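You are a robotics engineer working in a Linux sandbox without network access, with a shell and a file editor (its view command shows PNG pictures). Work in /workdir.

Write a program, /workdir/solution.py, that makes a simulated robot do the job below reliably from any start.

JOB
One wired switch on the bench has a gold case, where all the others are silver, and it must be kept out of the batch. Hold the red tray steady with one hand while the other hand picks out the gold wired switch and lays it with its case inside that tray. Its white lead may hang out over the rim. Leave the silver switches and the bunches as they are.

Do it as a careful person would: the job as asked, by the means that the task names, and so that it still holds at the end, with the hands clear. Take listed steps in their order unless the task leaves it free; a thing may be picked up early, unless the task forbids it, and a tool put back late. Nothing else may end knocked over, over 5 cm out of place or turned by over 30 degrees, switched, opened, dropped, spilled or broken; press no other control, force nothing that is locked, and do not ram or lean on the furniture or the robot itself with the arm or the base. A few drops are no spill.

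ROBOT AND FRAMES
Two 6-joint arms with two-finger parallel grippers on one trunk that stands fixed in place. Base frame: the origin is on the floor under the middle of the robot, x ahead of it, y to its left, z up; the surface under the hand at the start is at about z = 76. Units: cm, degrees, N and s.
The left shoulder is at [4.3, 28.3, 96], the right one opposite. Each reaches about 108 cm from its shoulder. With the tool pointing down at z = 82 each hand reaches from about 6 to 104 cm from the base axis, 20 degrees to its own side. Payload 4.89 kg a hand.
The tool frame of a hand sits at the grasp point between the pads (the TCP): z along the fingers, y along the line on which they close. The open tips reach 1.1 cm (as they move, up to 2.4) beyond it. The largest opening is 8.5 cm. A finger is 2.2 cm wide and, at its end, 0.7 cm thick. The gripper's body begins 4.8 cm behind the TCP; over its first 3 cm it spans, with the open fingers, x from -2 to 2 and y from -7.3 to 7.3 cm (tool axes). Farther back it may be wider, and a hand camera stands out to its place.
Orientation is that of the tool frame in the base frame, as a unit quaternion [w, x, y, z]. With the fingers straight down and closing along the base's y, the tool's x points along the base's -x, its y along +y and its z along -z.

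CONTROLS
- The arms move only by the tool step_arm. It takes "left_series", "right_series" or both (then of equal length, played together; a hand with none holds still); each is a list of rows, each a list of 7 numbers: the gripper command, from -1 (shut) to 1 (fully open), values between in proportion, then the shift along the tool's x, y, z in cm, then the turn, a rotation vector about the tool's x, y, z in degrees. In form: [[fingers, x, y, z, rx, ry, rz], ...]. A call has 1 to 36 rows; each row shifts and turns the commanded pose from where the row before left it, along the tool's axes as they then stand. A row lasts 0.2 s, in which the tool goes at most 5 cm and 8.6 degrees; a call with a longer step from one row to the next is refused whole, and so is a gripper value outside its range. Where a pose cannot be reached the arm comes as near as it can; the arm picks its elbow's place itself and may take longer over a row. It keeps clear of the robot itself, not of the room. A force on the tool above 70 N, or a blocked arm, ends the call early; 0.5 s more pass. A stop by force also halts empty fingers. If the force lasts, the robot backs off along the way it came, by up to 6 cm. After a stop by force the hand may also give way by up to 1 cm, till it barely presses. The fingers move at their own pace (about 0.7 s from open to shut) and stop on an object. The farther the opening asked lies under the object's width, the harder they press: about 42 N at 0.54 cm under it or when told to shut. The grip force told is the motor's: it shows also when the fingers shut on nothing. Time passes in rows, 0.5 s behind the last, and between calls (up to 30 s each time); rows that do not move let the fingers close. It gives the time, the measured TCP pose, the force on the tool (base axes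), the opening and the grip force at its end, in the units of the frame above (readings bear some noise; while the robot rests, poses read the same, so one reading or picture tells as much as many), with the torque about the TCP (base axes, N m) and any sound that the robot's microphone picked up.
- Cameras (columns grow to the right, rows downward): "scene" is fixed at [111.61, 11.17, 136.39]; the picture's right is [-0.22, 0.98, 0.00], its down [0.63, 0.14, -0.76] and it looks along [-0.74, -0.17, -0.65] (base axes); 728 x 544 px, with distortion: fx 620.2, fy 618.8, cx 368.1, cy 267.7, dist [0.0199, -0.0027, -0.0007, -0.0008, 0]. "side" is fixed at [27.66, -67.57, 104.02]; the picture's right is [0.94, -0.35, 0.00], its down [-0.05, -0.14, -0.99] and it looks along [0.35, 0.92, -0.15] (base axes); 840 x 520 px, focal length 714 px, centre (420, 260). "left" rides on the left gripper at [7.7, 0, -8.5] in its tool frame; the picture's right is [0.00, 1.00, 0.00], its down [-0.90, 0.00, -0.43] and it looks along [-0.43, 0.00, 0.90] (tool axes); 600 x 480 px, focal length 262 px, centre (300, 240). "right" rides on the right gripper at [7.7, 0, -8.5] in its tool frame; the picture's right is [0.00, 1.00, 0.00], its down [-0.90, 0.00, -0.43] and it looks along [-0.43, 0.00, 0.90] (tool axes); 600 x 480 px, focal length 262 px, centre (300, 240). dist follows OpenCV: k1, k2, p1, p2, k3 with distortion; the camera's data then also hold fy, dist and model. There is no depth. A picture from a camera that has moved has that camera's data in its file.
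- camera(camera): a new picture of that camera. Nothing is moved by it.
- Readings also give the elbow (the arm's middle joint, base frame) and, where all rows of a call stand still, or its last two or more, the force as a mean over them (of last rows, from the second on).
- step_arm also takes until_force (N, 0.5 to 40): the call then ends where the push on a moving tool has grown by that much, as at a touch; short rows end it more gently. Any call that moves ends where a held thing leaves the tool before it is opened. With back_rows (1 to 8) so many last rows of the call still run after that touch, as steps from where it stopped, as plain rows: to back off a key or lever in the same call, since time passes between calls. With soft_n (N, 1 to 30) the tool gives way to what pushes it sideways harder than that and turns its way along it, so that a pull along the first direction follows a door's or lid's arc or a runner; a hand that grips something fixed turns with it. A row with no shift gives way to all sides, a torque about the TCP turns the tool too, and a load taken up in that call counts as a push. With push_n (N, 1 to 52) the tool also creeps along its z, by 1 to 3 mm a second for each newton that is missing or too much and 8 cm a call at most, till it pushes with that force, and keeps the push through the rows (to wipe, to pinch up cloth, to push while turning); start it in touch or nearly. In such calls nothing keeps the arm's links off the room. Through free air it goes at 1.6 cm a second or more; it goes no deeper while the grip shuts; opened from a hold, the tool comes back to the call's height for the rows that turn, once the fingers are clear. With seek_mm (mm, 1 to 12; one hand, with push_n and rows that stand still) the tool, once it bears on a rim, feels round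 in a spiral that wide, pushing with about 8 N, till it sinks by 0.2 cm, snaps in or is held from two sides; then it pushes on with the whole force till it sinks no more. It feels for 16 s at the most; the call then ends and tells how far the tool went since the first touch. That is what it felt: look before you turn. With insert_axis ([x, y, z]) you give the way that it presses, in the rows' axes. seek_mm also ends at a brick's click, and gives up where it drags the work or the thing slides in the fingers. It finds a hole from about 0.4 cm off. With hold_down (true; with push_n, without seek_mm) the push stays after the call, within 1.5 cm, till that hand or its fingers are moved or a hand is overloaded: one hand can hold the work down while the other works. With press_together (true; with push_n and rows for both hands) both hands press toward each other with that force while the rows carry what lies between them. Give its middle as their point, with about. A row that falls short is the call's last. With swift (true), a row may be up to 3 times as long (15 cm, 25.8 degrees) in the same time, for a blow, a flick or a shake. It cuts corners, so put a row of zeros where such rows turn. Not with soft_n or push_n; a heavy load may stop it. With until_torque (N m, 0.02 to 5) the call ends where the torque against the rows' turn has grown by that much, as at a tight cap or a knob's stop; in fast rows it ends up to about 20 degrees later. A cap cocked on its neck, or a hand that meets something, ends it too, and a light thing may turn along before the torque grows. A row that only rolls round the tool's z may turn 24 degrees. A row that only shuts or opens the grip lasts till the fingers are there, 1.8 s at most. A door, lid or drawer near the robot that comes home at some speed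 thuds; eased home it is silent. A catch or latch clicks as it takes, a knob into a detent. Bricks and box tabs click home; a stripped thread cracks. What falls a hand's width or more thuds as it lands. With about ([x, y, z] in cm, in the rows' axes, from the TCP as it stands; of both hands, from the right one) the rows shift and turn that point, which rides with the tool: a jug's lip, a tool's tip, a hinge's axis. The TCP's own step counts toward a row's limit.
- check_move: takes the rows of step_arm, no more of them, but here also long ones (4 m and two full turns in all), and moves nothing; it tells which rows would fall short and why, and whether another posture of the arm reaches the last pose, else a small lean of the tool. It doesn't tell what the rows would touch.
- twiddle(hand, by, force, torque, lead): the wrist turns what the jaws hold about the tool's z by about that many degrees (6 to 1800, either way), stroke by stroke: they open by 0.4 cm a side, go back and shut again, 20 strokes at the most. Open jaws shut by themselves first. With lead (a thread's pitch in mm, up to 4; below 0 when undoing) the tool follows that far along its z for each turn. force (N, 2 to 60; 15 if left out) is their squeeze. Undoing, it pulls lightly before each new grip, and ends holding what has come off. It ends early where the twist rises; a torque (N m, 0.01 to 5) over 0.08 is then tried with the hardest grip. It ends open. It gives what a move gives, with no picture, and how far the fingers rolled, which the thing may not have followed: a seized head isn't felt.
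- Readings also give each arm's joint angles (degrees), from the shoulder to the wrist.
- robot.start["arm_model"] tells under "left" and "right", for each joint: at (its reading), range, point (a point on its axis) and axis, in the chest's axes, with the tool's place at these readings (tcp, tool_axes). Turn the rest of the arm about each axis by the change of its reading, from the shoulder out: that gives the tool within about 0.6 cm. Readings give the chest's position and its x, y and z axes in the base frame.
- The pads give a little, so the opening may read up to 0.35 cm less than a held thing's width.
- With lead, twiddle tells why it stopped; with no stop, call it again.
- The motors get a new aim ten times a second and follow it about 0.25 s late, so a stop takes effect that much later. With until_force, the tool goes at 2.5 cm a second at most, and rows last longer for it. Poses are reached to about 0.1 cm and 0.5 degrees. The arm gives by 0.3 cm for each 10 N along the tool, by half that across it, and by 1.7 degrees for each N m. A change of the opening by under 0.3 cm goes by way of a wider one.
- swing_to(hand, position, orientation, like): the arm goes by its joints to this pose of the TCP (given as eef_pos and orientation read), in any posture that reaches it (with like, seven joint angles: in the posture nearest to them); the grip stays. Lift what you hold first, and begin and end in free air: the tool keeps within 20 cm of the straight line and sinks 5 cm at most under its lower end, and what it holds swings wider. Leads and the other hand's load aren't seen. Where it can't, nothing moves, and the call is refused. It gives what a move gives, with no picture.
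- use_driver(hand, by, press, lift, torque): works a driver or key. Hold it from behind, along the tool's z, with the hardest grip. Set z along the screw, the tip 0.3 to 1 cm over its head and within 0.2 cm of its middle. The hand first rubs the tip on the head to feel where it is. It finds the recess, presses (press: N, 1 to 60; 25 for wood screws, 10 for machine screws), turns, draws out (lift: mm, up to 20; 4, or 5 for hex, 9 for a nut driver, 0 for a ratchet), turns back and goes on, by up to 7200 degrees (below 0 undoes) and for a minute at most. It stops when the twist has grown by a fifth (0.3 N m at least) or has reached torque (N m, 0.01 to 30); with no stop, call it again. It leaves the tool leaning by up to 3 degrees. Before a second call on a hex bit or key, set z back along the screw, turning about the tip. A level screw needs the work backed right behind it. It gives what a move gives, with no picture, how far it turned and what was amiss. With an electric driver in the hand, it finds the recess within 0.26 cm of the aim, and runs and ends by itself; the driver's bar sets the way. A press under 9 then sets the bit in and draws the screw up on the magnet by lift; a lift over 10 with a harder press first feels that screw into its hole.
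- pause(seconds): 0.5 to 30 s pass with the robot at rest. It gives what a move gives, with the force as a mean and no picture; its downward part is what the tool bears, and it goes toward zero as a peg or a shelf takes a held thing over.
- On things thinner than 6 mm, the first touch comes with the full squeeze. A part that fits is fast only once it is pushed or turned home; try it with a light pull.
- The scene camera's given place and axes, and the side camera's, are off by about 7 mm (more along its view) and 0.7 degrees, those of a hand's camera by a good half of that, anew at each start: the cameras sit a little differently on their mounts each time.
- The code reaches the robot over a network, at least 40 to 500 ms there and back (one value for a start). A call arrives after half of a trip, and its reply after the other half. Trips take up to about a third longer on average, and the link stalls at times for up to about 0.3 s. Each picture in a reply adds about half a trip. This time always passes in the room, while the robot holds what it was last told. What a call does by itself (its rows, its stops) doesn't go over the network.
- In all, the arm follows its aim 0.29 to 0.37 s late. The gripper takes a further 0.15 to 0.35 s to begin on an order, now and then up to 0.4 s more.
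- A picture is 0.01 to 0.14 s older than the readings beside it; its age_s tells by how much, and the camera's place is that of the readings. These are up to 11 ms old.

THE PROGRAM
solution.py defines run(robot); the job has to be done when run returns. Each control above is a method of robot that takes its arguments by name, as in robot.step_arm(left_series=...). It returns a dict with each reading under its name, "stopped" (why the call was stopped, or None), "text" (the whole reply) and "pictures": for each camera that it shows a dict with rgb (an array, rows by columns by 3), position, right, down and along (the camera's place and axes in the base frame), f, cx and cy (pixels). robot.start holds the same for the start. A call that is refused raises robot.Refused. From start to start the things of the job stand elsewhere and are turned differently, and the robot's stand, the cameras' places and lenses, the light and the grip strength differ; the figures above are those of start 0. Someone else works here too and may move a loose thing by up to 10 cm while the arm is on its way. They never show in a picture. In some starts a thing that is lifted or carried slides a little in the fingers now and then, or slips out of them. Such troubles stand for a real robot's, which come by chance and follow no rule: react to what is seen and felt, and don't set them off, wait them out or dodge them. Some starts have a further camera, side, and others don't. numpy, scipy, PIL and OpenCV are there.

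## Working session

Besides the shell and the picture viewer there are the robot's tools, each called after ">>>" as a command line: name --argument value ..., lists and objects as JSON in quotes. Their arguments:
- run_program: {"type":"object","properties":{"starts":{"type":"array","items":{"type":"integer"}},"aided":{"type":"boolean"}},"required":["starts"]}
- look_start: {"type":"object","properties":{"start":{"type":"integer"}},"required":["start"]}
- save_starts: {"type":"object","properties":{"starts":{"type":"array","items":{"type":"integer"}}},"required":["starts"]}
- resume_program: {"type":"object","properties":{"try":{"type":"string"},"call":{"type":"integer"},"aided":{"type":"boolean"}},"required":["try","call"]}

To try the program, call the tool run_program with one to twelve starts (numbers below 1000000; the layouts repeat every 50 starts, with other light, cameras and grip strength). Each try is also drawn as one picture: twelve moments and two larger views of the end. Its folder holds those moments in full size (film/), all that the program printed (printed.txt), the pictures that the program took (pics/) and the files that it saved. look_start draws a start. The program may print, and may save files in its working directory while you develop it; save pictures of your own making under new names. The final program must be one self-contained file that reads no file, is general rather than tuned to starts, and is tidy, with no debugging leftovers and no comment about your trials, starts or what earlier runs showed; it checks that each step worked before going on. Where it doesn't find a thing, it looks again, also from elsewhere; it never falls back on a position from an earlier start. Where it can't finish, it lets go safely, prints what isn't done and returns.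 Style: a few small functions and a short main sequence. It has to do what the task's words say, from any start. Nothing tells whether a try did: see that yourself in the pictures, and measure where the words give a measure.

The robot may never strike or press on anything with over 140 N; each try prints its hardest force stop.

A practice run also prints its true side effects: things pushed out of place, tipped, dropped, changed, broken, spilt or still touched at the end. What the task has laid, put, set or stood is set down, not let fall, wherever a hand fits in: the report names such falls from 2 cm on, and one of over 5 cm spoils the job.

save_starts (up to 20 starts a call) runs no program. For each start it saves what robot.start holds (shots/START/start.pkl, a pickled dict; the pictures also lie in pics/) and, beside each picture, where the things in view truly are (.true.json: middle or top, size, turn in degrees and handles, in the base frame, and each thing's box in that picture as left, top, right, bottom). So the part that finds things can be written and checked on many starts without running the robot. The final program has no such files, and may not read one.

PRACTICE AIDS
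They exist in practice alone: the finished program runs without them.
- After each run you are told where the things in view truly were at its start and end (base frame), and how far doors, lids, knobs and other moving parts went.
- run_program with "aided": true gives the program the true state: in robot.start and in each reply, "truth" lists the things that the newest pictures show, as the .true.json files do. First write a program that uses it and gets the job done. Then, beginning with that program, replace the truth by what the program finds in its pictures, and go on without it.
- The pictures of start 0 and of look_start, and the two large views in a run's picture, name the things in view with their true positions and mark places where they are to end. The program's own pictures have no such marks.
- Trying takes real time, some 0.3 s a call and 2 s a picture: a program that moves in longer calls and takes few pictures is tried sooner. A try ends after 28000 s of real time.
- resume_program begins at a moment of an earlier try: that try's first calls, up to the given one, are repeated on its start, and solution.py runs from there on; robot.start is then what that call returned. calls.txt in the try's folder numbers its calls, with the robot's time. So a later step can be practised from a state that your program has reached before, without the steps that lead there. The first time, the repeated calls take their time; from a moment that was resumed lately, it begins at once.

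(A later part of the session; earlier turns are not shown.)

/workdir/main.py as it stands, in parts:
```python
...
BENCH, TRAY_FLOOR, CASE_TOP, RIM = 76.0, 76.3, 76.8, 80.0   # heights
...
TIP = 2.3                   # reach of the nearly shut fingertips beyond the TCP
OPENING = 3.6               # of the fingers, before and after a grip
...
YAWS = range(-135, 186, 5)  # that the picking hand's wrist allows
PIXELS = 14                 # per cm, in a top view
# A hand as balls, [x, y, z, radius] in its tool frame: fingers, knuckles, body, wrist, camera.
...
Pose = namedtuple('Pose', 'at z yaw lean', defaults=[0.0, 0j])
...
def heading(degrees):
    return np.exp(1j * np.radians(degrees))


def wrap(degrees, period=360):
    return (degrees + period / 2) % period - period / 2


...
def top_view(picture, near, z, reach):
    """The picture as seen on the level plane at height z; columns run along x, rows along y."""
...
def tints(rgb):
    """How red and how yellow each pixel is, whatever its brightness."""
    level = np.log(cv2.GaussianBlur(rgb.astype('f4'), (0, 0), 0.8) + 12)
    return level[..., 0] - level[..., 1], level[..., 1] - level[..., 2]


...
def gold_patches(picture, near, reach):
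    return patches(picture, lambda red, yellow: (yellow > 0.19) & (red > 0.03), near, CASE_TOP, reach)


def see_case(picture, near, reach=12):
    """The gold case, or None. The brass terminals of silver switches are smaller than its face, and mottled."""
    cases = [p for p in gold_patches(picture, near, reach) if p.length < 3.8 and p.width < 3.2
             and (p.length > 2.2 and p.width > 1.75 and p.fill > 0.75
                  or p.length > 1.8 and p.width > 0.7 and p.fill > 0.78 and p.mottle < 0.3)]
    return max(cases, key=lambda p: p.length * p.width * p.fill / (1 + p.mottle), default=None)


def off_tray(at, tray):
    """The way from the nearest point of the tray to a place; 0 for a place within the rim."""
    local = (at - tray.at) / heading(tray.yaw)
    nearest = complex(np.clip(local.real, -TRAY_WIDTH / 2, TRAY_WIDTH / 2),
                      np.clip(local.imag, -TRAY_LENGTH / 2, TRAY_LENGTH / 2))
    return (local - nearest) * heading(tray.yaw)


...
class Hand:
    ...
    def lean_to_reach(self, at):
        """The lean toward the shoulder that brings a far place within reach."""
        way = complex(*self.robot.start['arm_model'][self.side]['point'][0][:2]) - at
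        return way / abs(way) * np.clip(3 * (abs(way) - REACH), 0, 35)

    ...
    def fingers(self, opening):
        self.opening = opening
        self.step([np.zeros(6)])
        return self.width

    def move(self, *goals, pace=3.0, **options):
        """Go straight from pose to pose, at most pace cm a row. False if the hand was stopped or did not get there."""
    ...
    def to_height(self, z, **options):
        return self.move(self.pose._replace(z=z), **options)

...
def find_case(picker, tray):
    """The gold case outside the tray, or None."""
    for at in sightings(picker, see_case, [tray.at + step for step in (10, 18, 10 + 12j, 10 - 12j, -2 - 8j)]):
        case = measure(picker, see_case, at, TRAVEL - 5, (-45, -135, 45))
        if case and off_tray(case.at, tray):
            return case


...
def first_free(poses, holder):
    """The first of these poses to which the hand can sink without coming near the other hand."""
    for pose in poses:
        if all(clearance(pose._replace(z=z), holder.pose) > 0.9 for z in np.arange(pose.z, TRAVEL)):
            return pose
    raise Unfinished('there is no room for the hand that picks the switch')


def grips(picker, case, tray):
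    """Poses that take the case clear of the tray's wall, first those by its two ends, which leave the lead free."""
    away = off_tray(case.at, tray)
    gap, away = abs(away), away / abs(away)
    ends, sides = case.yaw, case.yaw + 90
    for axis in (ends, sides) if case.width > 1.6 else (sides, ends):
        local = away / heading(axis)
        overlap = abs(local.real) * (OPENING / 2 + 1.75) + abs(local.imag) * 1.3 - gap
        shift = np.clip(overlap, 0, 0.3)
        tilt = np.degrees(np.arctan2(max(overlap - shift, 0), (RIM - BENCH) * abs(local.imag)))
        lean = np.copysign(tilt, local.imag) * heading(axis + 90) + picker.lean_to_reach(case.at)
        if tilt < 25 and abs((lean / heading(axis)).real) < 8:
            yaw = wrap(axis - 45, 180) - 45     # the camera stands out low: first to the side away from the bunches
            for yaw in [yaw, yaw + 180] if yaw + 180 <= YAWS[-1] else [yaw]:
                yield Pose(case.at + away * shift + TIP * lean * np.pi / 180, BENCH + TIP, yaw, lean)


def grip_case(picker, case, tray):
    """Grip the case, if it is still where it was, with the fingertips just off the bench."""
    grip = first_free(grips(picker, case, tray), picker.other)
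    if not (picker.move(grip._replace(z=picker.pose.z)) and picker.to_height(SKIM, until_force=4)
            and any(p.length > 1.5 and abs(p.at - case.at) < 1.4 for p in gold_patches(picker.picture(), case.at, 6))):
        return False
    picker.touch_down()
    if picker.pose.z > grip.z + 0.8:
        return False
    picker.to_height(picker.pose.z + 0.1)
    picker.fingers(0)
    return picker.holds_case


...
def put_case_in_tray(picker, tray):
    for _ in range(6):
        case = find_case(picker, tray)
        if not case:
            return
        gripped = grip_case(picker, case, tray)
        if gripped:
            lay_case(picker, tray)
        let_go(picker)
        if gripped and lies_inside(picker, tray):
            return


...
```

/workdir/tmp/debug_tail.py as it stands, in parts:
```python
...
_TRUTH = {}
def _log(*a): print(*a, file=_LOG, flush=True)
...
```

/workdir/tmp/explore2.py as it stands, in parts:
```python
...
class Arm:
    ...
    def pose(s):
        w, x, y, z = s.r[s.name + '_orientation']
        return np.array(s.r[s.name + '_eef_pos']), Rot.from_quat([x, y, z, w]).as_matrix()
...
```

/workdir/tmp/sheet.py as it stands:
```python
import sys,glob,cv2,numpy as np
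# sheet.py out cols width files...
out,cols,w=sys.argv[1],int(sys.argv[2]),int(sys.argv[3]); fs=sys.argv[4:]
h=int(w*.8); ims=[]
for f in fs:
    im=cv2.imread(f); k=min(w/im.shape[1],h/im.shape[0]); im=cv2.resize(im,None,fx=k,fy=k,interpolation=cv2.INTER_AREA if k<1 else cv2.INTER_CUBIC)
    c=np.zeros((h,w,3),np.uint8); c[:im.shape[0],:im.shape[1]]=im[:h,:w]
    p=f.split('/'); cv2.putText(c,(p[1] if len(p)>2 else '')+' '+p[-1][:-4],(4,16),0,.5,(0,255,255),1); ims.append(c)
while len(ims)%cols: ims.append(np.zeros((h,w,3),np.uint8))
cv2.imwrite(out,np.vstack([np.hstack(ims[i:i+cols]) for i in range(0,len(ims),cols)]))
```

View /workdir/tmp/a.png

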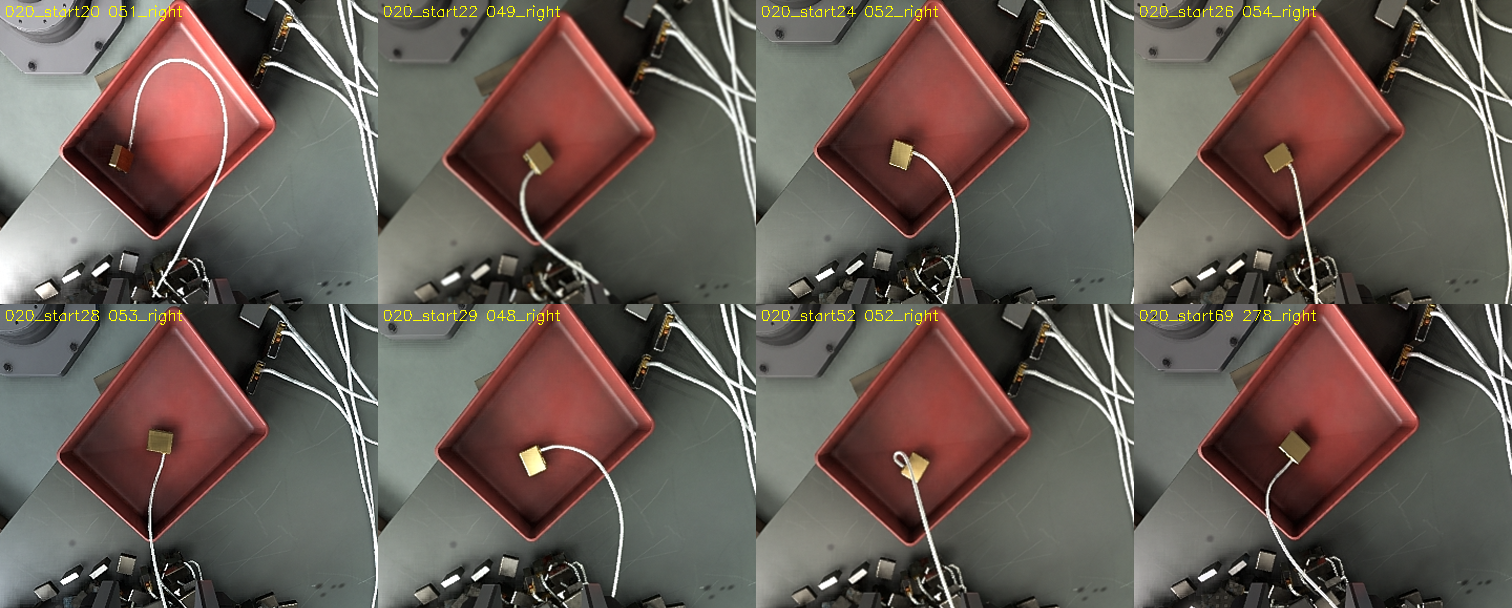

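```bash
cd /workdir && ls runs/020_start69/pics/*right.png | sort -V | head -8; cat tmp/feat.py | head -30; python3 - <<'E'
import sys,glob,cv2,numpy as np
sys.path.insert(0,'.'); sys.path.insert(0,'tmp')
import main as m, json
def load(p):
    d=json.load(open(p[:-4]+'.json')); d={k:(np.array(v) if isinstance(v,list) else v) for k,v in d.items()}
    d['rgb']=cv2.imread(p)[...,::-1].copy(); return d
fs=sorted(glob.glob('runs/020_start69/pics/*_right.png'))
out=[]
for f in fs[4:5]:
    p=load(f); print(f,p.keys())
    print(m.gold_patches(p,60+7.6j,6))
    v=m.top_view(p,60+7.6j,76.8,6)
    r,y=m.tints(v); print(v[84,84],r[84,84],y[84,84])
    out=[p['rgb'],cv2.resize(v,(480,480))]
cv2.imwrite('tmp/b.png',np.hstack(out)[...,::-1])
E
```

```text
runs/020_start69/pics/000_right.png
runs/020_start69/pics/018_right.png
runs/020_start69/pics/020_right.png
runs/020_start69/pics/023_right.png
runs/020_start69/pics/027_right.png
runs/020_start69/pics/033_right.png
runs/020_start69/pics/035_right.png
runs/020_start69/pics/038_right.png
import pickle,json,numpy as np,sys,glob,cv2
sys.path.insert(0,'.')
import main as M
def load(f):
    p={k:np.array(v) if isinstance(v,list) else v for k,v in json.load(open(f[:-4]+'.json')).items()}
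    p['rgb']=cv2.imread(f)[...,::-1].copy(); return p
def feats(pic,near,reach):
    red,yel=M.tints(pic['rgb']); grey=(abs(red)<.15)&(abs(yel)<.25); cast=np.median(red[grey]),np.median(yel[grey])
    v=M.top_view(pic,near,M.CASE_TOP,reach); r,y=M.tints(v); r-=cast[0]; y-=cast[1]
    for p in M.patches(pic,lambda red,yellow:(yellow>0.19)&(red>0.03)&(red<yellow),near,M.CASE_TOP,reach):
        if not(1.5<p.length<3.8 and .65<p.width<3 and p.fill>.65): continue
        c=(p.at-near+reach*(1+1j))*M.PIXELS
        m=np.zeros(r.shape,'u1'); cv2.fillPoly(m,[cv2.boxPoints(((c.real,c.imag),(p.length*M.PIXELS*.7,p.width*M.PIXELS*.7),p.yaw)).astype('i4')],1); m=m>0
        l=np.log(v[...,1][m]+12.)
        yield p,np.median(y[m]),np.median(r[m]),np.subtract(*np.percentile(l,[80,20])),cv2.getRectSubPix(v,(70,70),(c.real,c.imag))
if __name__=='__main__':
    tru=[];fal=[]
    for s in range(30):
        d=pickle.load(open(f'shots/{s}/start.pkl','rb'))
        T=json.load(open(f'shots/{s}/pics/000_scene.true.json'))['things']; g=complex(*T[0]['centre'][:2]); t=complex(*T[1]['centre'][:2])
        pics=[d['pictures'][c] for c in ['scene','left','right']]
        for f in glob.glob(f'runs/005_start{s}/pics/0[01]*_right.png')[:4]+glob.glob(f'runs/005_start{s}/pics/00[12]*_left.png'): pics.append(load(f))
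        for pic in pics:
            for p,y,r,u,im in feats(pic,t+10,35):
                (tru if abs(p.at-g)<3.5 else fal).append(([p.length,p.width,p.fill,y,r,u],im))
    np.set_printoptions(precision=2,suppress=True,linewidth=150)
    for n,a in (('true',tru),('false',fal)):
        print(n,len(a)); print(np.percentile([x[0] for x in a],[0,5,25,50,75,95,100],axis=0))
    ims=[]
    for f,im in fal[:60]:
runs/020_start69/pics/027_right.png dict_keys(['position', 'right', 'down', 'along', 'f', 'cx', 'cy', 'age_s', 'rgb'])
[Patch(at=(60.28571428571429+9.207142857142856j), yaw=180.0, length=2.2142857142857144, width=0.8571428571428571, fill=0.8757575757575757, mottle=np.float64(0.3111111111111111))]
[237 236 242] 0.0024442673 -0.022706985
```

View /workdir/tmp/b.png

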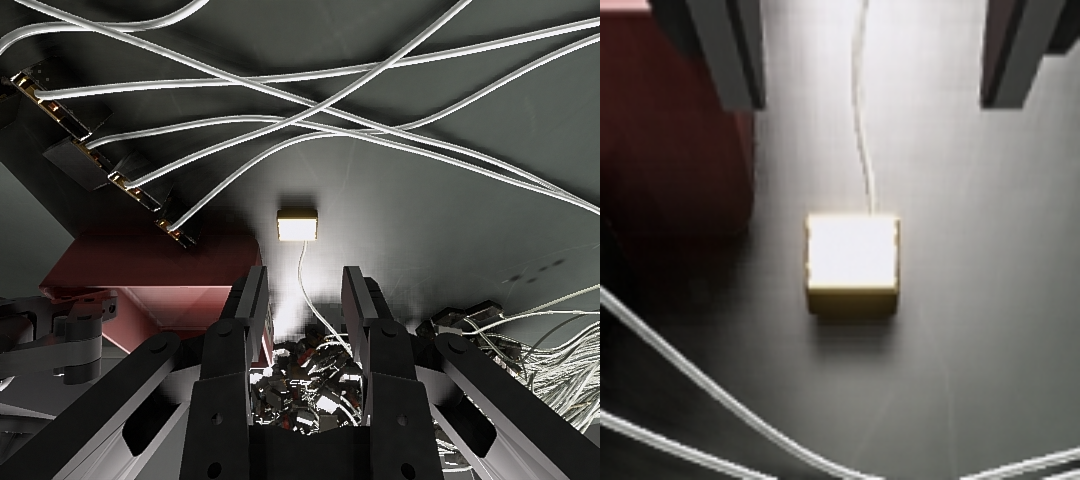

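```bash
cd /workdir && python3 tmp/sheet.py tmp/b.png 3 480 $(ls runs/020_start20/pics/*_right.png | sort -V | tail -4) runs/020_start20/film/07* runs/020_start20/film/10*; grep -A14 "^\* measure.*wired" runs/020_start20/log.txt | cut -c1-150
```

```text
* measure P(69.56,7.09 yaw58 2.55x2.07 f0.89 m0.07) ERR wired switch 0.06,0.09 yaw 0 tilt 0
* first_free (69.56,7.09,78.30 yaw-32 lean0) 
   r t30.2 (69.56,7.09,92.00 yaw-32 lean0) True e(0.02,0.06,0.00,-0.2) w3.64 F1 j60 
   r t34.5 (69.56,7.09,82.90 yaw-32 lean0) True e(0.17,-0.08,-0.02,0.3) w3.64 F0 j60 
   r t36.9 (69.56,7.09,79.50 yaw-32 lean0) True e(0.11,0.07,-0.04,-0.2) w3.64 F1 j60 
   r t39.0 (69.56,7.09,77.30 yaw-32 lean0) False e(0.02,0.05,0.98,-0.2) w3.64 F1 j60 stopped in row 7 (right hand): touch
   r t39.9 (69.58,7.14,78.38 yaw-32 lean0) True e(-0.10,-0.08,-0.01,0.0) w3.64 F1 j60 
   fingers right 0 -> 2.39 
* grip_case True 
* first_free (52.21,-3.04,78.69 yaw-20 lean0) 
   r t42.6 (69.58,7.14,82.99 yaw-32 lean0) True e(-0.01,0.10,0.01,0.0) w2.39 F1 j60 
   r t46.3 (52.21,-3.04,78.69 yaw-20 lean0) True e(0.05,0.16,0.13,-0.0) w2.39 F1 j48 
   fingers right 3.6 -> 3.6 
* lay_case None 
   fingers right 3.6 -> 3.6 
```

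View /workdir/tmp/b.png

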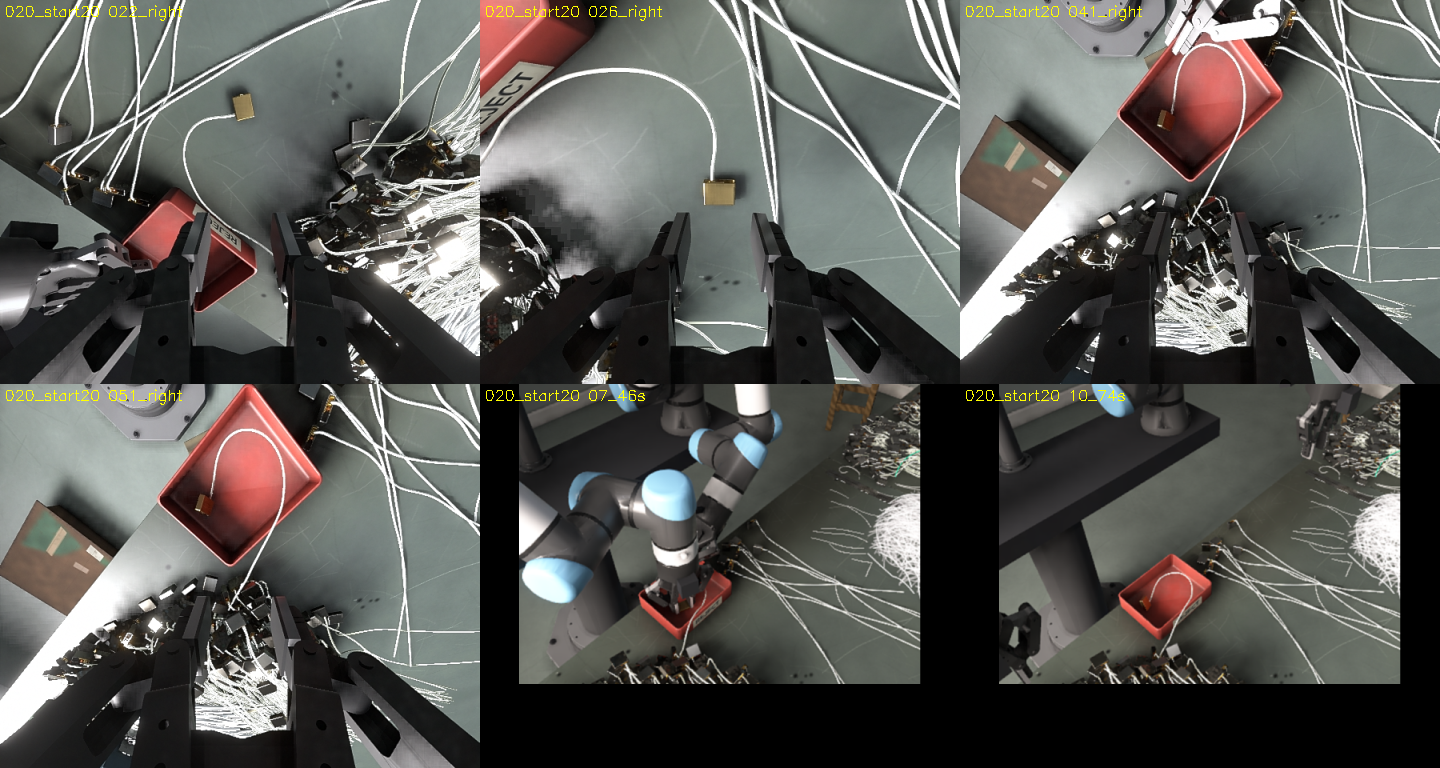

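```bash
cd /workdir && python3 - <<'E'
s=open('main.py').read()
s=s.replace("any(p.length > 1.5 and abs(p.at - case.at) < 1.4 for p in","any(p.length > 1.3 and abs(p.at - case.at) < 2.2 for p in")
s=s.replace('''    """Poses that take the case clear of the tray's wall, first those by its two ends, which leave the lead free."""
''','''    """Poses that take the case clear of the tray's wall: by its ends, by its sides, or else along that wall."""
''')
s=s.replace('''    ends, sides = case.yaw, case.yaw + 90
    for axis in (ends, sides) if case.width > 1.6 else (sides, ends):
''','''    ends, sides, along_wall = case.yaw, case.yaw + 90, np.angle(away, deg=True) + 90
    for axis in (ends, sides, along_wall) if case.width > 1.6 else (sides, ends, along_wall):
''')
open('main.py','w').write(s)
E
cat > tmp/drop_tail.py <<'E'

# ---- development: drop the case once, outside the far wall
import random as _r
_lay = lay_case
def lay_case(picker, tray):
    if _TRUTH.get('dropped'): return _lay(picker, tray)
    _TRUTH['dropped'] = 1
    d = _r.SystemRandom().choice([0.6, 1.0, 1.5, 2.0])
    _log('DROP', d)
    z = picker.pose.z + 4.6
    picker.to_height(z, pace=2)
    picker.move(Pose(tray.at + 11 - 2.2j, z, picker.pose.yaw), Pose(tray.at + 6 + d - 2.2j, z, picker.pose.yaw), pace=2)
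    picker.fingers(OPENING)
E
cat main.py tmp/debug_tail.py tmp/drop_tail.py > solution.py; python3 -c "import solution"; rm -f log.txt; cat tmp/evalall.py; python3 tmp/evalall.py '0[12][0-9]*' | tail -20
```

```text
import sys; sys.path.insert(0,'.'); sys.path.insert(0,'tmp')
import pickle,json,numpy as np,glob,cv2,re
import main as M
from feat import load
from multiprocessing import Pool
def job(a):
    s,name,pic=a
    if isinstance(pic,str): pic=load(pic)
    T=json.load(open(f'shots/{s%50}/pics/000_scene.true.json'))['things']; g=complex(*T[0]['centre'][:2]); t=complex(*T[1]['centre'][:2])
    out=[]
    P=M.gold_patches(pic,t+10,35); real=M.gold_patches
    for p in P:
        M.gold_patches=lambda *a:[p]
        ok=M.see_case(pic,0); M.gold_patches=real
        if ok: out.append((name,p,abs(p.at-g)<(4.5 if 'scene' in name else 2) or abs(p.at-t)<6,M.top_view(pic,p.at,M.CASE_TOP,3)))
    return out
if __name__=='__main__':
    J=[]
    for s in range(30):
        d=pickle.load(open(f'shots/{s}/start.pkl','rb'))
        J+=[(s,f'{s} {c}',d['pictures'][c]) for c in ('scene','right')]
    for pat in sys.argv[1:]:
        for f in sorted(glob.glob(f'runs/{pat}/pics/*_right.png')+glob.glob(f'runs/{pat}/pics/*_scene.png')):
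            if '/000_' in f: continue
            s=int(re.search(r'start(\d+)',f).group(1))
            if s%50<30: J.append((s,f[5:].replace('start','').replace('/pics/',' ')[:-4],f))
    R=sum(Pool(4).map(job,J),[])
    print(len(J),'pictures; true',sum(r[2] for r in R),'false',sum(not r[2] for r in R))
    print('scene true',sum(r[2] for r in R if re.match(r'\d+ scene',r[0])))
    ims=[]
    for n,p,ok,im in R:
        if ok: continue
        im=cv2.resize(im,(168,168)); cv2.putText(im,n,(0,12),0,.4,(0,255,255)); cv2.putText(im,f'{p.length:.1f}x{p.width:.1f} f{p.fill:.2f} m{p.mottle:.2f}',(0,160),0,.4,(0,255,255)); ims.append(im)
    ims=ims[:48]
    if ims:
        while len(ims)%8: ims.append(ims[0]*0)
        cv2.imwrite('tmp/a.png',np.vstack([np.hstack(ims[i:i+8]) for i in range(0,len(ims),8)])[...,::-1])
423 pictures; true 337 false 7
scene true 30
```

>>> run_program --starts '[69,53,56,64,70,76]' --aided true

```text
start 69: the program ran to its end; ended at 115 s after 69 calls; force stops 0; side effects: none; picture: runs/021_start69/film.png
truly, at the start (base frame, cm): wired switch middle [59.9, 7.5, 76.4], turned 180.0 degrees; parts tray middle [51.2, -1.0, 78.0], turned -90.0 degrees; red parts tray top [51.2, -1.0, 76.3], turned -90.0 degrees; wired switch middle [57.8, -20.4, 87.0], turned -100.0 degrees; wired switch middle [59.6, -25.6, 85.8], turned -72.0 degrees; wired switch middle [58.1, -21.2, 86.2], turned -76.0 degrees; wired switch middle [65.1, -23.5, 85.8], turned -91.0 degrees; wired switch middle [63.6, -20.2, 85.7], turned -75.0 degrees; wired switch middle [65.6, -18.9, 84.9], turned -109.0 degrees; wired switch middle [66.5, -17.4, 84.3], turned -88.0 degrees; wired switch middle [60.6, -18.1, 82.6], turned -93.0 degrees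; wired switch middle [56.4, -35.1, 84.3], turned -47.0 degrees; switch lead middle [70.4, -24.1, 84.1]; switch lead middle [71.4, -22.8, 84.5]; wired switch middle [59.7, -17.5, 81.6], turned -105.0 degrees; wired switch middle [57.7, -30.0, 80.5], turned -159.0 degrees
truly, at the end (base frame, cm): wired switch middle [51.2, -2.4, 77.0], turned -153.0 degrees; parts tray middle [51.4, -1.0, 78.0], turned -90.0 degrees; red parts tray top [51.4, -1.0, 76.3], turned -90.0 degrees; wired switch middle [59.6, -25.7, 85.8], turned -73.0 degrees; wired switch middle [56.4, -35.1, 84.2], turned -46.0 degrees; wired switch middle [65.1, -23.5, 85.8], turned -91.0 degrees; wired switch middle [57.8, -20.4, 87.0], turned -101.0 degrees; wired switch middle [58.2, -21.3, 86.2], turned -75.0 degrees; wired switch middle [63.6, -20.2, 85.6], turned -75.0 degrees; wired switch middle [57.7, -30.0, 80.5], turned -160.0 degrees; switch bunch middle [71.4, -29.1, 82.1], turned -90.0 degrees; white sleeve bunch middle [72.5, -34.2, 82.2], turned -88.0 degrees; switch lead middle [70.4, -24.1, 84.1]; wired switch middle [65.6, -19.0, 84.9], turned -109.0 degrees; switch lead middle [71.4, -22.8, 84.5]; switch lead middle [73.8, -24.6, 84.3]
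The gold switch lies with its case in the red tray.

start 53: the program ran to its end; ended at 147 s after 89 calls; force stops 0; side effects: none; picture: runs/021_start53/film.png
truly, at the start (base frame, cm): wired switch middle [74.1, 0.6, 76.4], turned -47.0 degrees; parts tray middle [56.2, -1.0, 78.0], turned -90.0 degrees; red parts tray top [56.2, -1.0, 76.3], turned -90.0 degrees; wired switch middle [64.6, -25.6, 85.8], turned -72.0 degrees; wired switch middle [62.7, -20.4, 87.0], turned -100.0 degrees; switch lead middle [74.8, 23.4, 76.5]; wired switch middle [61.4, -35.1, 84.3], turned -47.0 degrees; switch lead middle [72.8, 20.2, 76.6]; switch lead middle [74.6, 22.5, 76.4]; wired switch middle [63.1, -21.2, 86.2], turned -76.0 degrees; wired switch middle [70.1, -23.5, 85.8], turned -91.0 degrees; clear sleeve middle [78.3, 21.6, 76.1]; clear sleeve middle [73.2, 33.0, 76.1]; switch lead middle [78.2, 17.9, 76.4]; clear sleeve middle [70.5, 33.5, 76.1]; switch lead middle [78.4, 17.5, 76.4]
truly, at the end (base frame, cm): wired switch middle [57.0, -3.1, 76.8], turned -17.0 degrees; parts tray middle [56.3, -1.0, 78.0], turned -90.0 degrees; red parts tray top [56.3, -1.0, 76.3], turned -90.0 degrees; wired switch middle [64.6, -25.7, 85.8], turned -73.0 degrees; wired switch middle [61.4, -35.1, 84.2], turned -46.0 degrees; wired switch middle [62.8, -20.4, 87.0], turned -101.0 degrees; wired switch middle [63.2, -21.3, 86.2], turned -75.0 degrees; wired switch middle [70.1, -23.5, 85.8], turned -90.0 degrees; wired switch middle [62.7, -30.0, 80.5], turned -159.0 degrees; wired switch middle [68.6, -20.2, 85.6], turned -75.0 degrees; wired switch middle [70.6, -18.9, 84.9], turned -109.0 degrees; switch bunch middle [76.4, -29.1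, 82.1], turned -90.0 degrees; white sleeve bunch middle [77.5, -34.2, 82.2], turned -88.0 degrees; wired switch middle [65.5, -18.1, 82.6], turned -93.0 degrees; wired switch middle [61.2, -23.7, 78.8], turned -81.0 degrees; switch lead middle [75.4, -24.1, 84.1]
The gold switch lies with its case in the red tray.

start 56: the program ran to its end; ended at 400 s after 236 calls; force stops 0; side effects: none; picture: runs/021_start56/film.png
truly, at the start (base frame, cm): wired switch middle [63.8, 1.2, 76.4], turned 14.0 degrees; parts tray middle [51.2, -6.0, 78.0], turned -90.0 degrees; red parts tray top [51.2, -6.0, 76.3], turned -90.0 degrees; wired switch middle [57.8, -25.4, 87.0], turned -100.0 degrees; wired switch middle [59.6, -30.6, 85.8], turned -72.0 degrees; wired switch middle [58.1, -26.2, 86.2], turned -76.0 degrees; wired switch middle [65.1, -28.5, 85.8], turned -91.0 degrees; wired switch middle [63.6, -25.2, 85.7], turned -75.0 degrees; wired switch middle [53.8, 13.8, 77.2], turned -153.0 degrees; wired switch middle [47.4, 19.3, 76.9], turned -103.0 degrees; wired switch middle [65.6, -23.9, 84.9], turned -109.0 degrees; wired switch middle [51.2, 9.9, 76.9], turned -65.0 degrees; wired switch middle [48.0, 12.7, 76.4], turned -89.0 degrees; wired switch middle [47.9, 9.5, 77.2], turned -148.0 degrees; wired switch middle [66.5, -22.4, 84.3], turned -88.0 degrees; switch lead middle [70.4, -29.1, 84.1]
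truly, at the end (base frame, cm): wired switch middle [51.8, -8.1, 76.8], turned 69.0 degrees; parts tray middle [51.3, -6.0, 78.0], turned -90.0 degrees; red parts tray top [51.3, -6.0, 76.3], turned -90.0 degrees; wired switch middle [59.6, -30.6, 85.8], turned -72.0 degrees; wired switch middle [57.8, -25.4, 87.0], turned -100.0 degrees; wired switch middle [58.2, -26.2, 86.2], turned -76.0 degrees; wired switch middle [65.1, -28.5, 85.8], turned -91.0 degrees; wired switch middle [63.6, -25.2, 85.7], turned -75.0 degrees; wired switch middle [65.6, -23.9, 84.9], turned -109.0 degrees; wired switch middle [56.4, -40.1, 84.3], turned -47.0 degrees; switch lead middle [70.4, -29.1, 84.1]; switch lead middle [71.4, -27.8, 84.5]; wired switch middle [66.5, -22.4, 84.3], turned -88.0 degrees; wired switch middle [60.6, -23.1, 82.6], turned -93.0 degrees; wired switch middle [57.7, -35.0, 80.5], turned -159.0 degrees; switch bunch middle [71.4, -34.1, 82.1], turned -90.0 degrees
The gold switch lies with its case in the red tray.

start 64: the program ran to its end; ended at 117 s after 65 calls; force stops 0; side effects: none; picture: runs/021_start64/film.png
truly, at the start (base frame, cm): wired switch middle [72.6, 2.2, 76.4], turned -34.0 degrees; parts tray middle [61.2, -1.0, 78.0], turned -90.0 degrees; red parts tray top [61.2, -1.0, 76.3], turned -90.0 degrees; wired switch middle [66.4, -35.1, 84.3], turned -47.0 degrees; wired switch middle [69.6, -25.7, 85.8], turned -72.0 degrees; wired switch middle [67.8, -20.4, 87.0], turned -100.0 degrees; wired switch middle [68.1, -21.3, 86.2], turned -76.0 degrees; wired switch middle [75.1, -23.5, 85.8], turned -91.0 degrees; wired switch middle [67.7, -30.0, 80.5], turned -159.0 degrees; wired switch middle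 [73.6, -20.2, 85.7], turned -75.0 degrees; switch bunch middle [81.3, -29.1, 82.1], turned -90.0 degrees; white sleeve bunch middle [82.5, -34.2, 82.2], turned -87.0 degrees; wired switch middle [75.6, -18.9, 84.9], turned -109.0 degrees; switch lead middle [80.4, -24.1, 84.1]; switch lead middle [81.4, -22.8, 84.5]; wired switch middle [70.6, -18.1, 82.6], turned -93.0 degrees
truly, at the end (base frame, cm): wired switch middle [62.1, -2.2, 76.8], turned -2.0 degrees; parts tray middle [61.5, -0.9, 78.0], turned -90.0 degrees; red parts tray top [61.5, -0.9, 76.3], turned -90.0 degrees; wired switch middle [66.4, -35.2, 84.2], turned -46.0 degrees; wired switch middle [69.6, -25.7, 85.8], turned -73.0 degrees; wired switch middle [67.8, -20.4, 87.0], turned -101.0 degrees; wired switch middle [68.2, -21.3, 86.2], turned -75.0 degrees; wired switch middle [67.7, -30.0, 80.5], turned -160.0 degrees; wired switch middle [75.1, -23.5, 85.8], turned -90.0 degrees; wired switch middle [73.6, -20.2, 85.6], turned -75.0 degrees; wired switch middle [66.2, -23.7, 78.8], turned -81.0 degrees; steel case middle [61.7, -31.9, 76.4], turned -110.0 degrees; wired switch middle [70.6, -18.1, 82.6], turned -93.0 degrees; wired switch middle [57.4, 24.3, 76.9], turned -103.0 degrees; wired switch middle [75.6, -18.9, 84.9], turned -109.0 degrees; wired switch middle [69.6, -17.5, 81.6], turned -104.0 degrees
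The gold switch lies with its case in the red tray.

start 70: the program ran to its end; ended at 114 s after 67 calls; force stops 0; side effects: none; picture: runs/021_start70/film.png
truly, at the start (base frame, cm): wired switch middle [69.5, 7.0, 76.4], turned 58.0 degrees; parts tray middle [51.2, -1.0, 78.0], turned -90.0 degrees; red parts tray top [51.2, -1.0, 76.3], turned -90.0 degrees; wired switch middle [59.6, -25.6, 85.8], turned -72.0 degrees; wired switch middle [57.8, -20.4, 87.0], turned -100.0 degrees; wired switch middle [58.1, -21.2, 86.2], turned -76.0 degrees; wired switch middle [65.1, -23.5, 85.8], turned -91.0 degrees; wired switch middle [63.6, -20.2, 85.7], turned -75.0 degrees; wired switch middle [56.4, -35.1, 84.3], turned -47.0 degrees; wired switch middle [65.6, -18.9, 84.9], turned -109.0 degrees; switch lead middle [70.4, -24.1, 84.1]; wired switch middle [57.7, -30.0, 80.5], turned -159.0 degrees; wired switch middle [60.6, -18.1, 82.6], turned -93.0 degrees; switch lead middle [71.4, -22.8, 84.5]; wired switch middle [66.5, -17.4, 84.3], turned -88.0 degrees; switch bunch middle [71.3, -29.1, 82.1], turned -90.0 degrees
truly, at the end (base frame, cm): wired switch middle [51.1, -2.9, 77.8], turned -169.0 degrees; parts tray middle [51.4, -1.0, 78.0], turned -90.0 degrees; red parts tray top [51.4, -1.0, 76.3], turned -90.0 degrees; wired switch middle [59.6, -25.6, 85.8], turned -72.0 degrees; wired switch middle [56.4, -35.1, 84.3], turned -47.0 degrees; wired switch middle [65.1, -23.5, 85.8], turned -91.0 degrees; wired switch middle [57.8, -20.4, 87.0], turned -100.0 degrees; wired switch middle [58.2, -21.2, 86.2], turned -76.0 degrees; wired switch middle [63.6, -20.2, 85.7], turned -75.0 degrees; wired switch middle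 [57.7, -30.0, 80.5], turned -159.0 degrees; switch bunch middle [71.4, -29.1, 82.1], turned -90.0 degrees; white sleeve bunch middle [72.5, -34.2, 82.2], turned -87.0 degrees; switch lead middle [70.4, -24.1, 84.1]; wired switch middle [65.6, -18.9, 84.9], turned -109.0 degrees; switch lead middle [71.4, -22.8, 84.5]; switch lead middle [73.8, -24.6, 84.3]
The gold switch lies with its case in the red tray.

start 76: the program ran to its end; ended at 107 s after 65 calls; force stops 0; side effects: none; picture: runs/021_start76/film.png
truly, at the start (base frame, cm): wired switch middle [68.5, 1.5, 76.4], turned -117.0 degrees; parts tray middle [56.2, -1.0, 78.0], turned -90.0 degrees; red parts tray top [56.2, -1.0, 76.3], turned -90.0 degrees; wired switch middle [62.8, -20.4, 87.0], turned -100.0 degrees; wired switch middle [63.1, -21.3, 86.2], turned -76.0 degrees; wired switch middle [64.6, -25.6, 85.8], turned -72.0 degrees; wired switch middle [65.6, -18.1, 82.6], turned -93.0 degrees; wired switch middle [68.6, -20.2, 85.7], turned -75.0 degrees; wired switch middle [64.7, -17.5, 81.6], turned -105.0 degrees; wired switch middle [70.6, -18.9, 84.9], turned -109.0 degrees; wired switch middle [70.1, -23.5, 85.8], turned -91.0 degrees; wired switch middle [61.0, -23.7, 78.9], turned -81.0 degrees; wired switch middle [67.9, -12.9, 81.9], turned -106.0 degrees; steel case middle [59.1, -19.1, 76.9], turned -104.0 degrees; steel case middle [60.9, -15.9, 76.9], turned -96.0 degrees; wired switch middle [68.0, -13.0, 81.1], turned -112.0 degrees
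truly, at the end (base frame, cm): wired switch middle [56.2, -3.3, 77.1], turned -92.0 degrees; parts tray middle [56.2, -1.0, 78.0], turned -90.0 degrees; red parts tray top [56.2, -1.0, 76.3], turned -90.0 degrees; wired switch middle [64.6, -25.7, 85.8], turned -73.0 degrees; wired switch middle [61.4, -35.1, 84.2], turned -47.0 degrees; wired switch middle [62.8, -20.4, 87.0], turned -101.0 degrees; wired switch middle [63.2, -21.3, 86.2], turned -75.0 degrees; wired switch middle [70.1, -23.5, 85.8], turned -90.0 degrees; wired switch middle [62.7, -30.0, 80.5], turned -159.0 degrees; wired switch middle [68.6, -20.2, 85.6], turned -75.0 degrees; wired switch middle [70.6, -18.9, 84.9], turned -109.0 degrees; wired switch middle [65.5, -18.1, 82.6], turned -93.0 degrees; wired switch middle [61.2, -23.7, 78.8], turned -81.0 degrees; switch bunch middle [76.4, -29.1, 82.1], turned -90.0 degrees; switch lead middle [75.4, -24.1, 84.1]; white sleeve bunch middle [77.5, -34.2, 82.2], turned -88.0 degrees
The gold switch lies with its case in the red tray.
```

View /workdir/tmp/a.png

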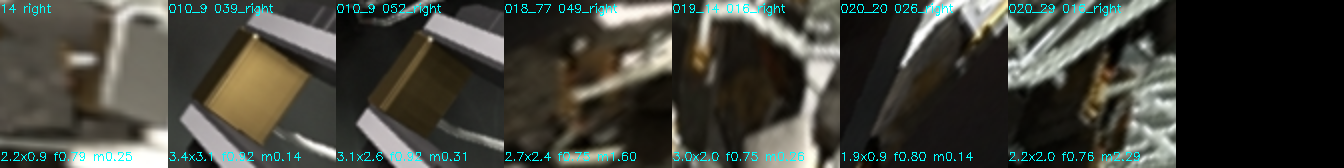

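```bash
cd /workdir && for d in runs/021_*; do echo "== $d"; sed -n '/^DROP/,$p' $d/log.txt | grep "^\*\|DROP\|fingers right 0\|False e" | grep -v "lay_case" | cut -c1-140 | head -40; done
```

```text
== runs/021_start53
DROP 2.0
* lies_inside False 
* measure P(64.39,-3.32 yaw143 2.59x2.20 f0.90 m0.18) ERR wired switch -0.11,-0.02 yaw 0 tilt 0
* first_free (65.29,-2.52,78.30 yaw-127 lean25) 
   r t69.3 (65.29,-2.52,79.50 yaw-127 lean25) False e(-0.09,-0.01,2.19,0.2) w3.57 F1 j155 stopped in row 5 (right hand): touch
* grip_case False 
* measure P(64.36,-3.31 yaw142 2.59x2.17 f0.91 m0.19) ERR wired switch -0.14,-0.01 yaw -1 tilt 0
* first_free (65.26,-2.53,78.30 yaw-128 lean25) 
   r t88.8 (65.26,-2.53,79.50 yaw-128 lean25) False e(0.07,0.03,2.07,0.1) w3.56 F1 j156 stopped in row 5 (right hand): touch
* grip_case False 
* measure P(64.37,-3.31 yaw144 2.59x2.19 f0.91 m0.18) ERR wired switch -0.13,-0.01 yaw 1 tilt 0
* first_free (65.04,-3.58,78.30 yaw-36 lean11) 
   r t112.3 (65.04,-3.58,77.30 yaw-36 lean11) False e(0.11,-0.07,1.15,-0.2) w3.57 F1 j55 stopped in row 6 (right hand): touch
   fingers right 0 -> 1.97 
* grip_case True 
* first_free (56.98,-2.95,79.08 yaw-20 lean0) 
* lies_inside True 
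* lies_inside True 
== runs/021_start56
DROP 1.0
* lies_inside False 
* measure P(59.31,-5.23 yaw45 2.70x2.24 f0.92 m0.10) ERR wired switch 0.01,-0.03 yaw 3 tilt 21
* first_free (60.17,-5.79,78.30 yaw-45 lean20) 
   r t84.0 (60.17,-5.79,79.50 yaw-45 lean20) False e(0.03,-0.04,2.19,0.3) w3.6 F1 j58 stopped in row 5 (right hand): touch
* grip_case False 
* measure P(59.31,-5.26 yaw44 2.70x2.28 f0.90 m0.12) ERR wired switch 0.01,-0.06 yaw 2 tilt 18
* first_free (60.19,-5.87,78.30 yaw-46 lean21) 
   r t106.6 (60.19,-5.87,79.50 yaw-46 lean21) False e(-0.02,0.09,2.20,-0.0) w3.6 F1 j60 stopped in row 4 (right hand): touch
* grip_case False 
* measure P(59.31,-5.28 yaw45 2.70x2.29 f0.90 m0.10) ERR wired switch -0.09,-0.08 yaw 3 tilt 17
* first_free (60.17,-5.84,78.30 yaw-45 lean20) 
   r t129.5 (60.17,-5.84,79.50 yaw-45 lean20) False e(0.03,0.02,2.17,-0.4) w3.6 F0 j59 stopped in row 5 (right hand): touch
* grip_case False 
* measure P(59.32,-5.28 yaw45 2.70x2.29 f0.91 m0.09) ERR wired switch -0.08,-0.08 yaw 3 tilt 16
* first_free (60.17,-5.84,78.30 yaw-45 lean20) 
   r t152.3 (60.17,-5.84,79.50 yaw-45 lean20) False e(0.06,0.03,2.23,-0.1) w3.6 F2 j59 stopped in row 4 (right hand): touch
* grip_case False 
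* measure P(59.31,-5.29 yaw45 2.70x2.24 f0.91 m0.10) ERR wired switch -0.09,0.01 yaw 3 tilt 16
* first_free (60.17,-5.85,78.30 yaw-45 lean20) 
   r t175.2 (60.17,-5.85,79.50 yaw-45 lean20) False e(-0.00,0.05,2.23,0.3) w3.6 F1 j59 stopped in row 5 (right hand): touch
* grip_case False 
* lies_inside False 
* measure P(51.18,-5.84 yaw-0 15.36x12.21 f0.98 m1.02) ERR parts tray -0.02,0.06 yaw -0 tilt 0
* pinch_tray True 
* measure P(59.39,-5.26 yaw45 2.70x2.29 f0.89 m0.08) ERR wired switch -0.01,-0.06 yaw 4 tilt 15
* first_free (60.19,-5.77,78.30 yaw-45 lean18) 
   r t246.9 (60.19,-5.77,79.50 yaw-45 lean18) False e(0.04,0.06,2.27,-0.1) w3.6 F1 j60 stopped in row 5 (right hand): touch
* grip_case False 
* measure P(59.39,-5.27 yaw43 2.70x2.29 f0.89 m0.08) ERR wired switch -0.01,-0.07 yaw 2 tilt 15
* first_free (60.22,-5.82,78.30 yaw-47 lean19) 
   r t269.4 (60.22,-5.82,79.50 yaw-47 lean19) False e(-0.06,0.08,2.26,0.0) w3.6 F2 j61 stopped in row 4 (right hand): touch
* grip_case False 
* measure P(59.41,-5.29 yaw45 2.70x2.24 f0.90 m0.06) ERR wired switch -0.09,0.01 yaw 3 tilt 14
* first_free (60.21,-5.79,78.30 yaw-45 lean17) 
   r t292.1 (60.21,-5.79,79.50 yaw-45 lean17) False e(-0.07,0.01,2.36,0.3) w3.6 F1 j60 stopped in row 4 (right hand): touch
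* grip_case False 
* measure P(59.44,-5.29 yaw45 2.65x2.29 f0.90 m0.06) ERR wired switch -0.06,0.01 yaw 3 tilt 13
* first_free (60.22,-5.77,78.30 yaw-45 lean17) 
   r t314.8 (60.22,-5.77,79.50 yaw-45 lean17) False e(-0.04,-0.04,2.33,-0.3) w3.6 F2 j60 stopped in row 4 (right hand): touch
== runs/021_start64
DROP 1.0
* lies_inside False 
* measure P(69.05,-2.24 yaw170 2.58x2.21 f0.80 m0.13) ERR wired switch -0.05,0.16 yaw 1 tilt 12
* first_free (69.32,-2.24,78.30 yaw-10 lean0) 
   r t81.1 (69.32,-2.24,77.30 yaw-10 lean0) False e(-0.02,-0.02,1.24,0.1) w3.59 F1 j32 stopped in row 7 (right hand): touch
   fingers right 0 -> 1.93 
* grip_case True 
* first_free (62.21,-2.80,78.95 yaw-10 lean0) 
* lies_inside True 
* lies_inside True 
== runs/021_start69
DROP 1.5
* lies_inside False 
* measure P(59.00,-1.63 yaw19 2.59x1.96 f0.90 m0.12) ERR wired switch 0.20,0.07 yaw -1 tilt 12
* first_free (59.60,-1.52,78.30 yaw19 lean8) 
   r t79.7 (59.60,-1.52,77.30 yaw19 lean8) False e(0.16,0.00,1.19,-0.2) w3.59 F1 j6 stopped in row 7 (right hand): touch
   fingers right 0 -> 1.97 
* grip_case True 
* first_free (52.22,-3.17,79.05 yaw20 lean0) 
* lies_inside True 
* lies_inside True 
== runs/021_start70
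DROP 1.0
* lies_inside False 
* measure P(68.88,-4.03 yaw21 2.70x2.34 f0.89 m0.08) ERR wired switch 0.08,0.07 yaw 2 tilt 21
* first_free (68.88,-4.03,78.30 yaw-69 lean0) 
   r t78.3 (68.88,-4.03,77.30 yaw-69 lean0) False e(-0.10,-0.11,0.99,0.2) w3.61 F1 j90 stopped in row 7 (right hand): touch
   fingers right 0 -> 2.46 
* grip_case True 
* first_free (52.12,-3.09,78.69 yaw-85 lean0) 
* lies_inside True 
* lies_inside True 
== runs/021_start76
DROP 1.5
* lies_inside False 
* measure P(65.96,-3.45 yaw85 2.39x2.08 f0.89 m0.08) ERR wired switch 0.06,-0.05 yaw 0 tilt 6
* first_free (65.96,-3.45,78.30 yaw-5 lean0) 
   r t73.8 (65.96,-3.45,77.30 yaw-5 lean0) False e(-0.00,-0.04,1.01,-0.1) w3.6 F1 j27 stopped in row 7 (right hand): touch
   fingers right 0 -> 2.42 
* grip_case True 
* first_free (56.98,-3.16,78.72 yaw-5 lean0) 
* lies_inside True 
* lies_inside True 
```

```bash
cd /workdir && python3 - <<'E'
s=open('main.py').read()
old=s[s.index("def grips("):s.index("    if not (picker.move(grip._replace(z=picker.pose.z))")]
new='''def grips(picker, case, tray, turns):
    """Poses that take the case clear of the tray's wall, with the jaws so many degrees off its length."""
    away = off_tray(case.at, tray)
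    gap, away = abs(away), away / abs(away)
    on_edge = case.width < 1.6
    for axis in case.yaw + 90 * on_edge + turns:
        local = away / heading(axis)
        along, across = abs(local.real), abs(local.imag)
        overlap = along * (OPENING / 2 + 1.75) + across * 1.3 - gap     # of a finger and the rim
        shift = np.clip(overlap, 0, 0.3 + 0.3 * across)
        tilt = np.degrees(np.arctan2(max(overlap - shift, 0), (RIM - BENCH) * across))
        lean = np.copysign(tilt, local.imag) * heading(axis + 90) + picker.lean_to_reach(case.at)
        tips_pass = overlap - shift <= along
        if tips_pass and tilt < 25 and abs((lean / heading(axis)).real) < 8:
            yaw = wrap(axis - 45, 180) - 45     # the camera stands out low: first to the side away from the bunches
            for yaw in [yaw, yaw + 180] if yaw + 180 <= YAWS[-1] else [yaw]:
                yield Pose(case.at + away * shift + TIP * lean * np.pi / 180, BENCH + TIP, yaw, lean)


def grip_case(picker, case, tray, turns):
    """Grip the case, if it is still where it was, with the fingertips just off the bench."""
    grip = first_free(grips(picker, case, tray, turns), picker.other)
'''
s=s.replace(old,new)
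s=s.replace('''    for _ in range(6):
        case = find_case(picker, tray)''','''    for attempt in range(6):
        case = find_case(picker, tray)''')
s=s.replace("gripped = grip_case(picker, case, tray)","gripped = grip_case(picker, case, tray, np.roll(GRIP_TURNS, -(attempt // 2)))")
s=s.replace('''PIXELS = 14 ''','''GRIP_TURNS = [0, 90, 15, -15, 75, 105, 30, -30, 60, 120, 45, -45]   # best first; 0 takes the case by its ends
PIXELS = 14 ''')
s=s.replace("p.width > 1.75 and p.fill > 0.75","p.width > 1.75 and p.fill > 0.77").replace("p.width > 0.7 and p.fill > 0.78","p.width > 0.7 and p.fill > 0.8")
open('main.py','w').write(s)
E
cat main.py tmp/debug_tail.py tmp/drop_tail.py > solution.py; sed -i 's/choice(\[0.6, 1.0, 1.5, 2.0\])/choice([0.5, 0.8, 1.1])/' solution.py; python3 -c "import solution"; rm -f log.txt; python3 tmp/evalall.py '0[12][0-9]*' | tail -20
```

```text
573 pictures; true 375 false 104
scene true 30
```

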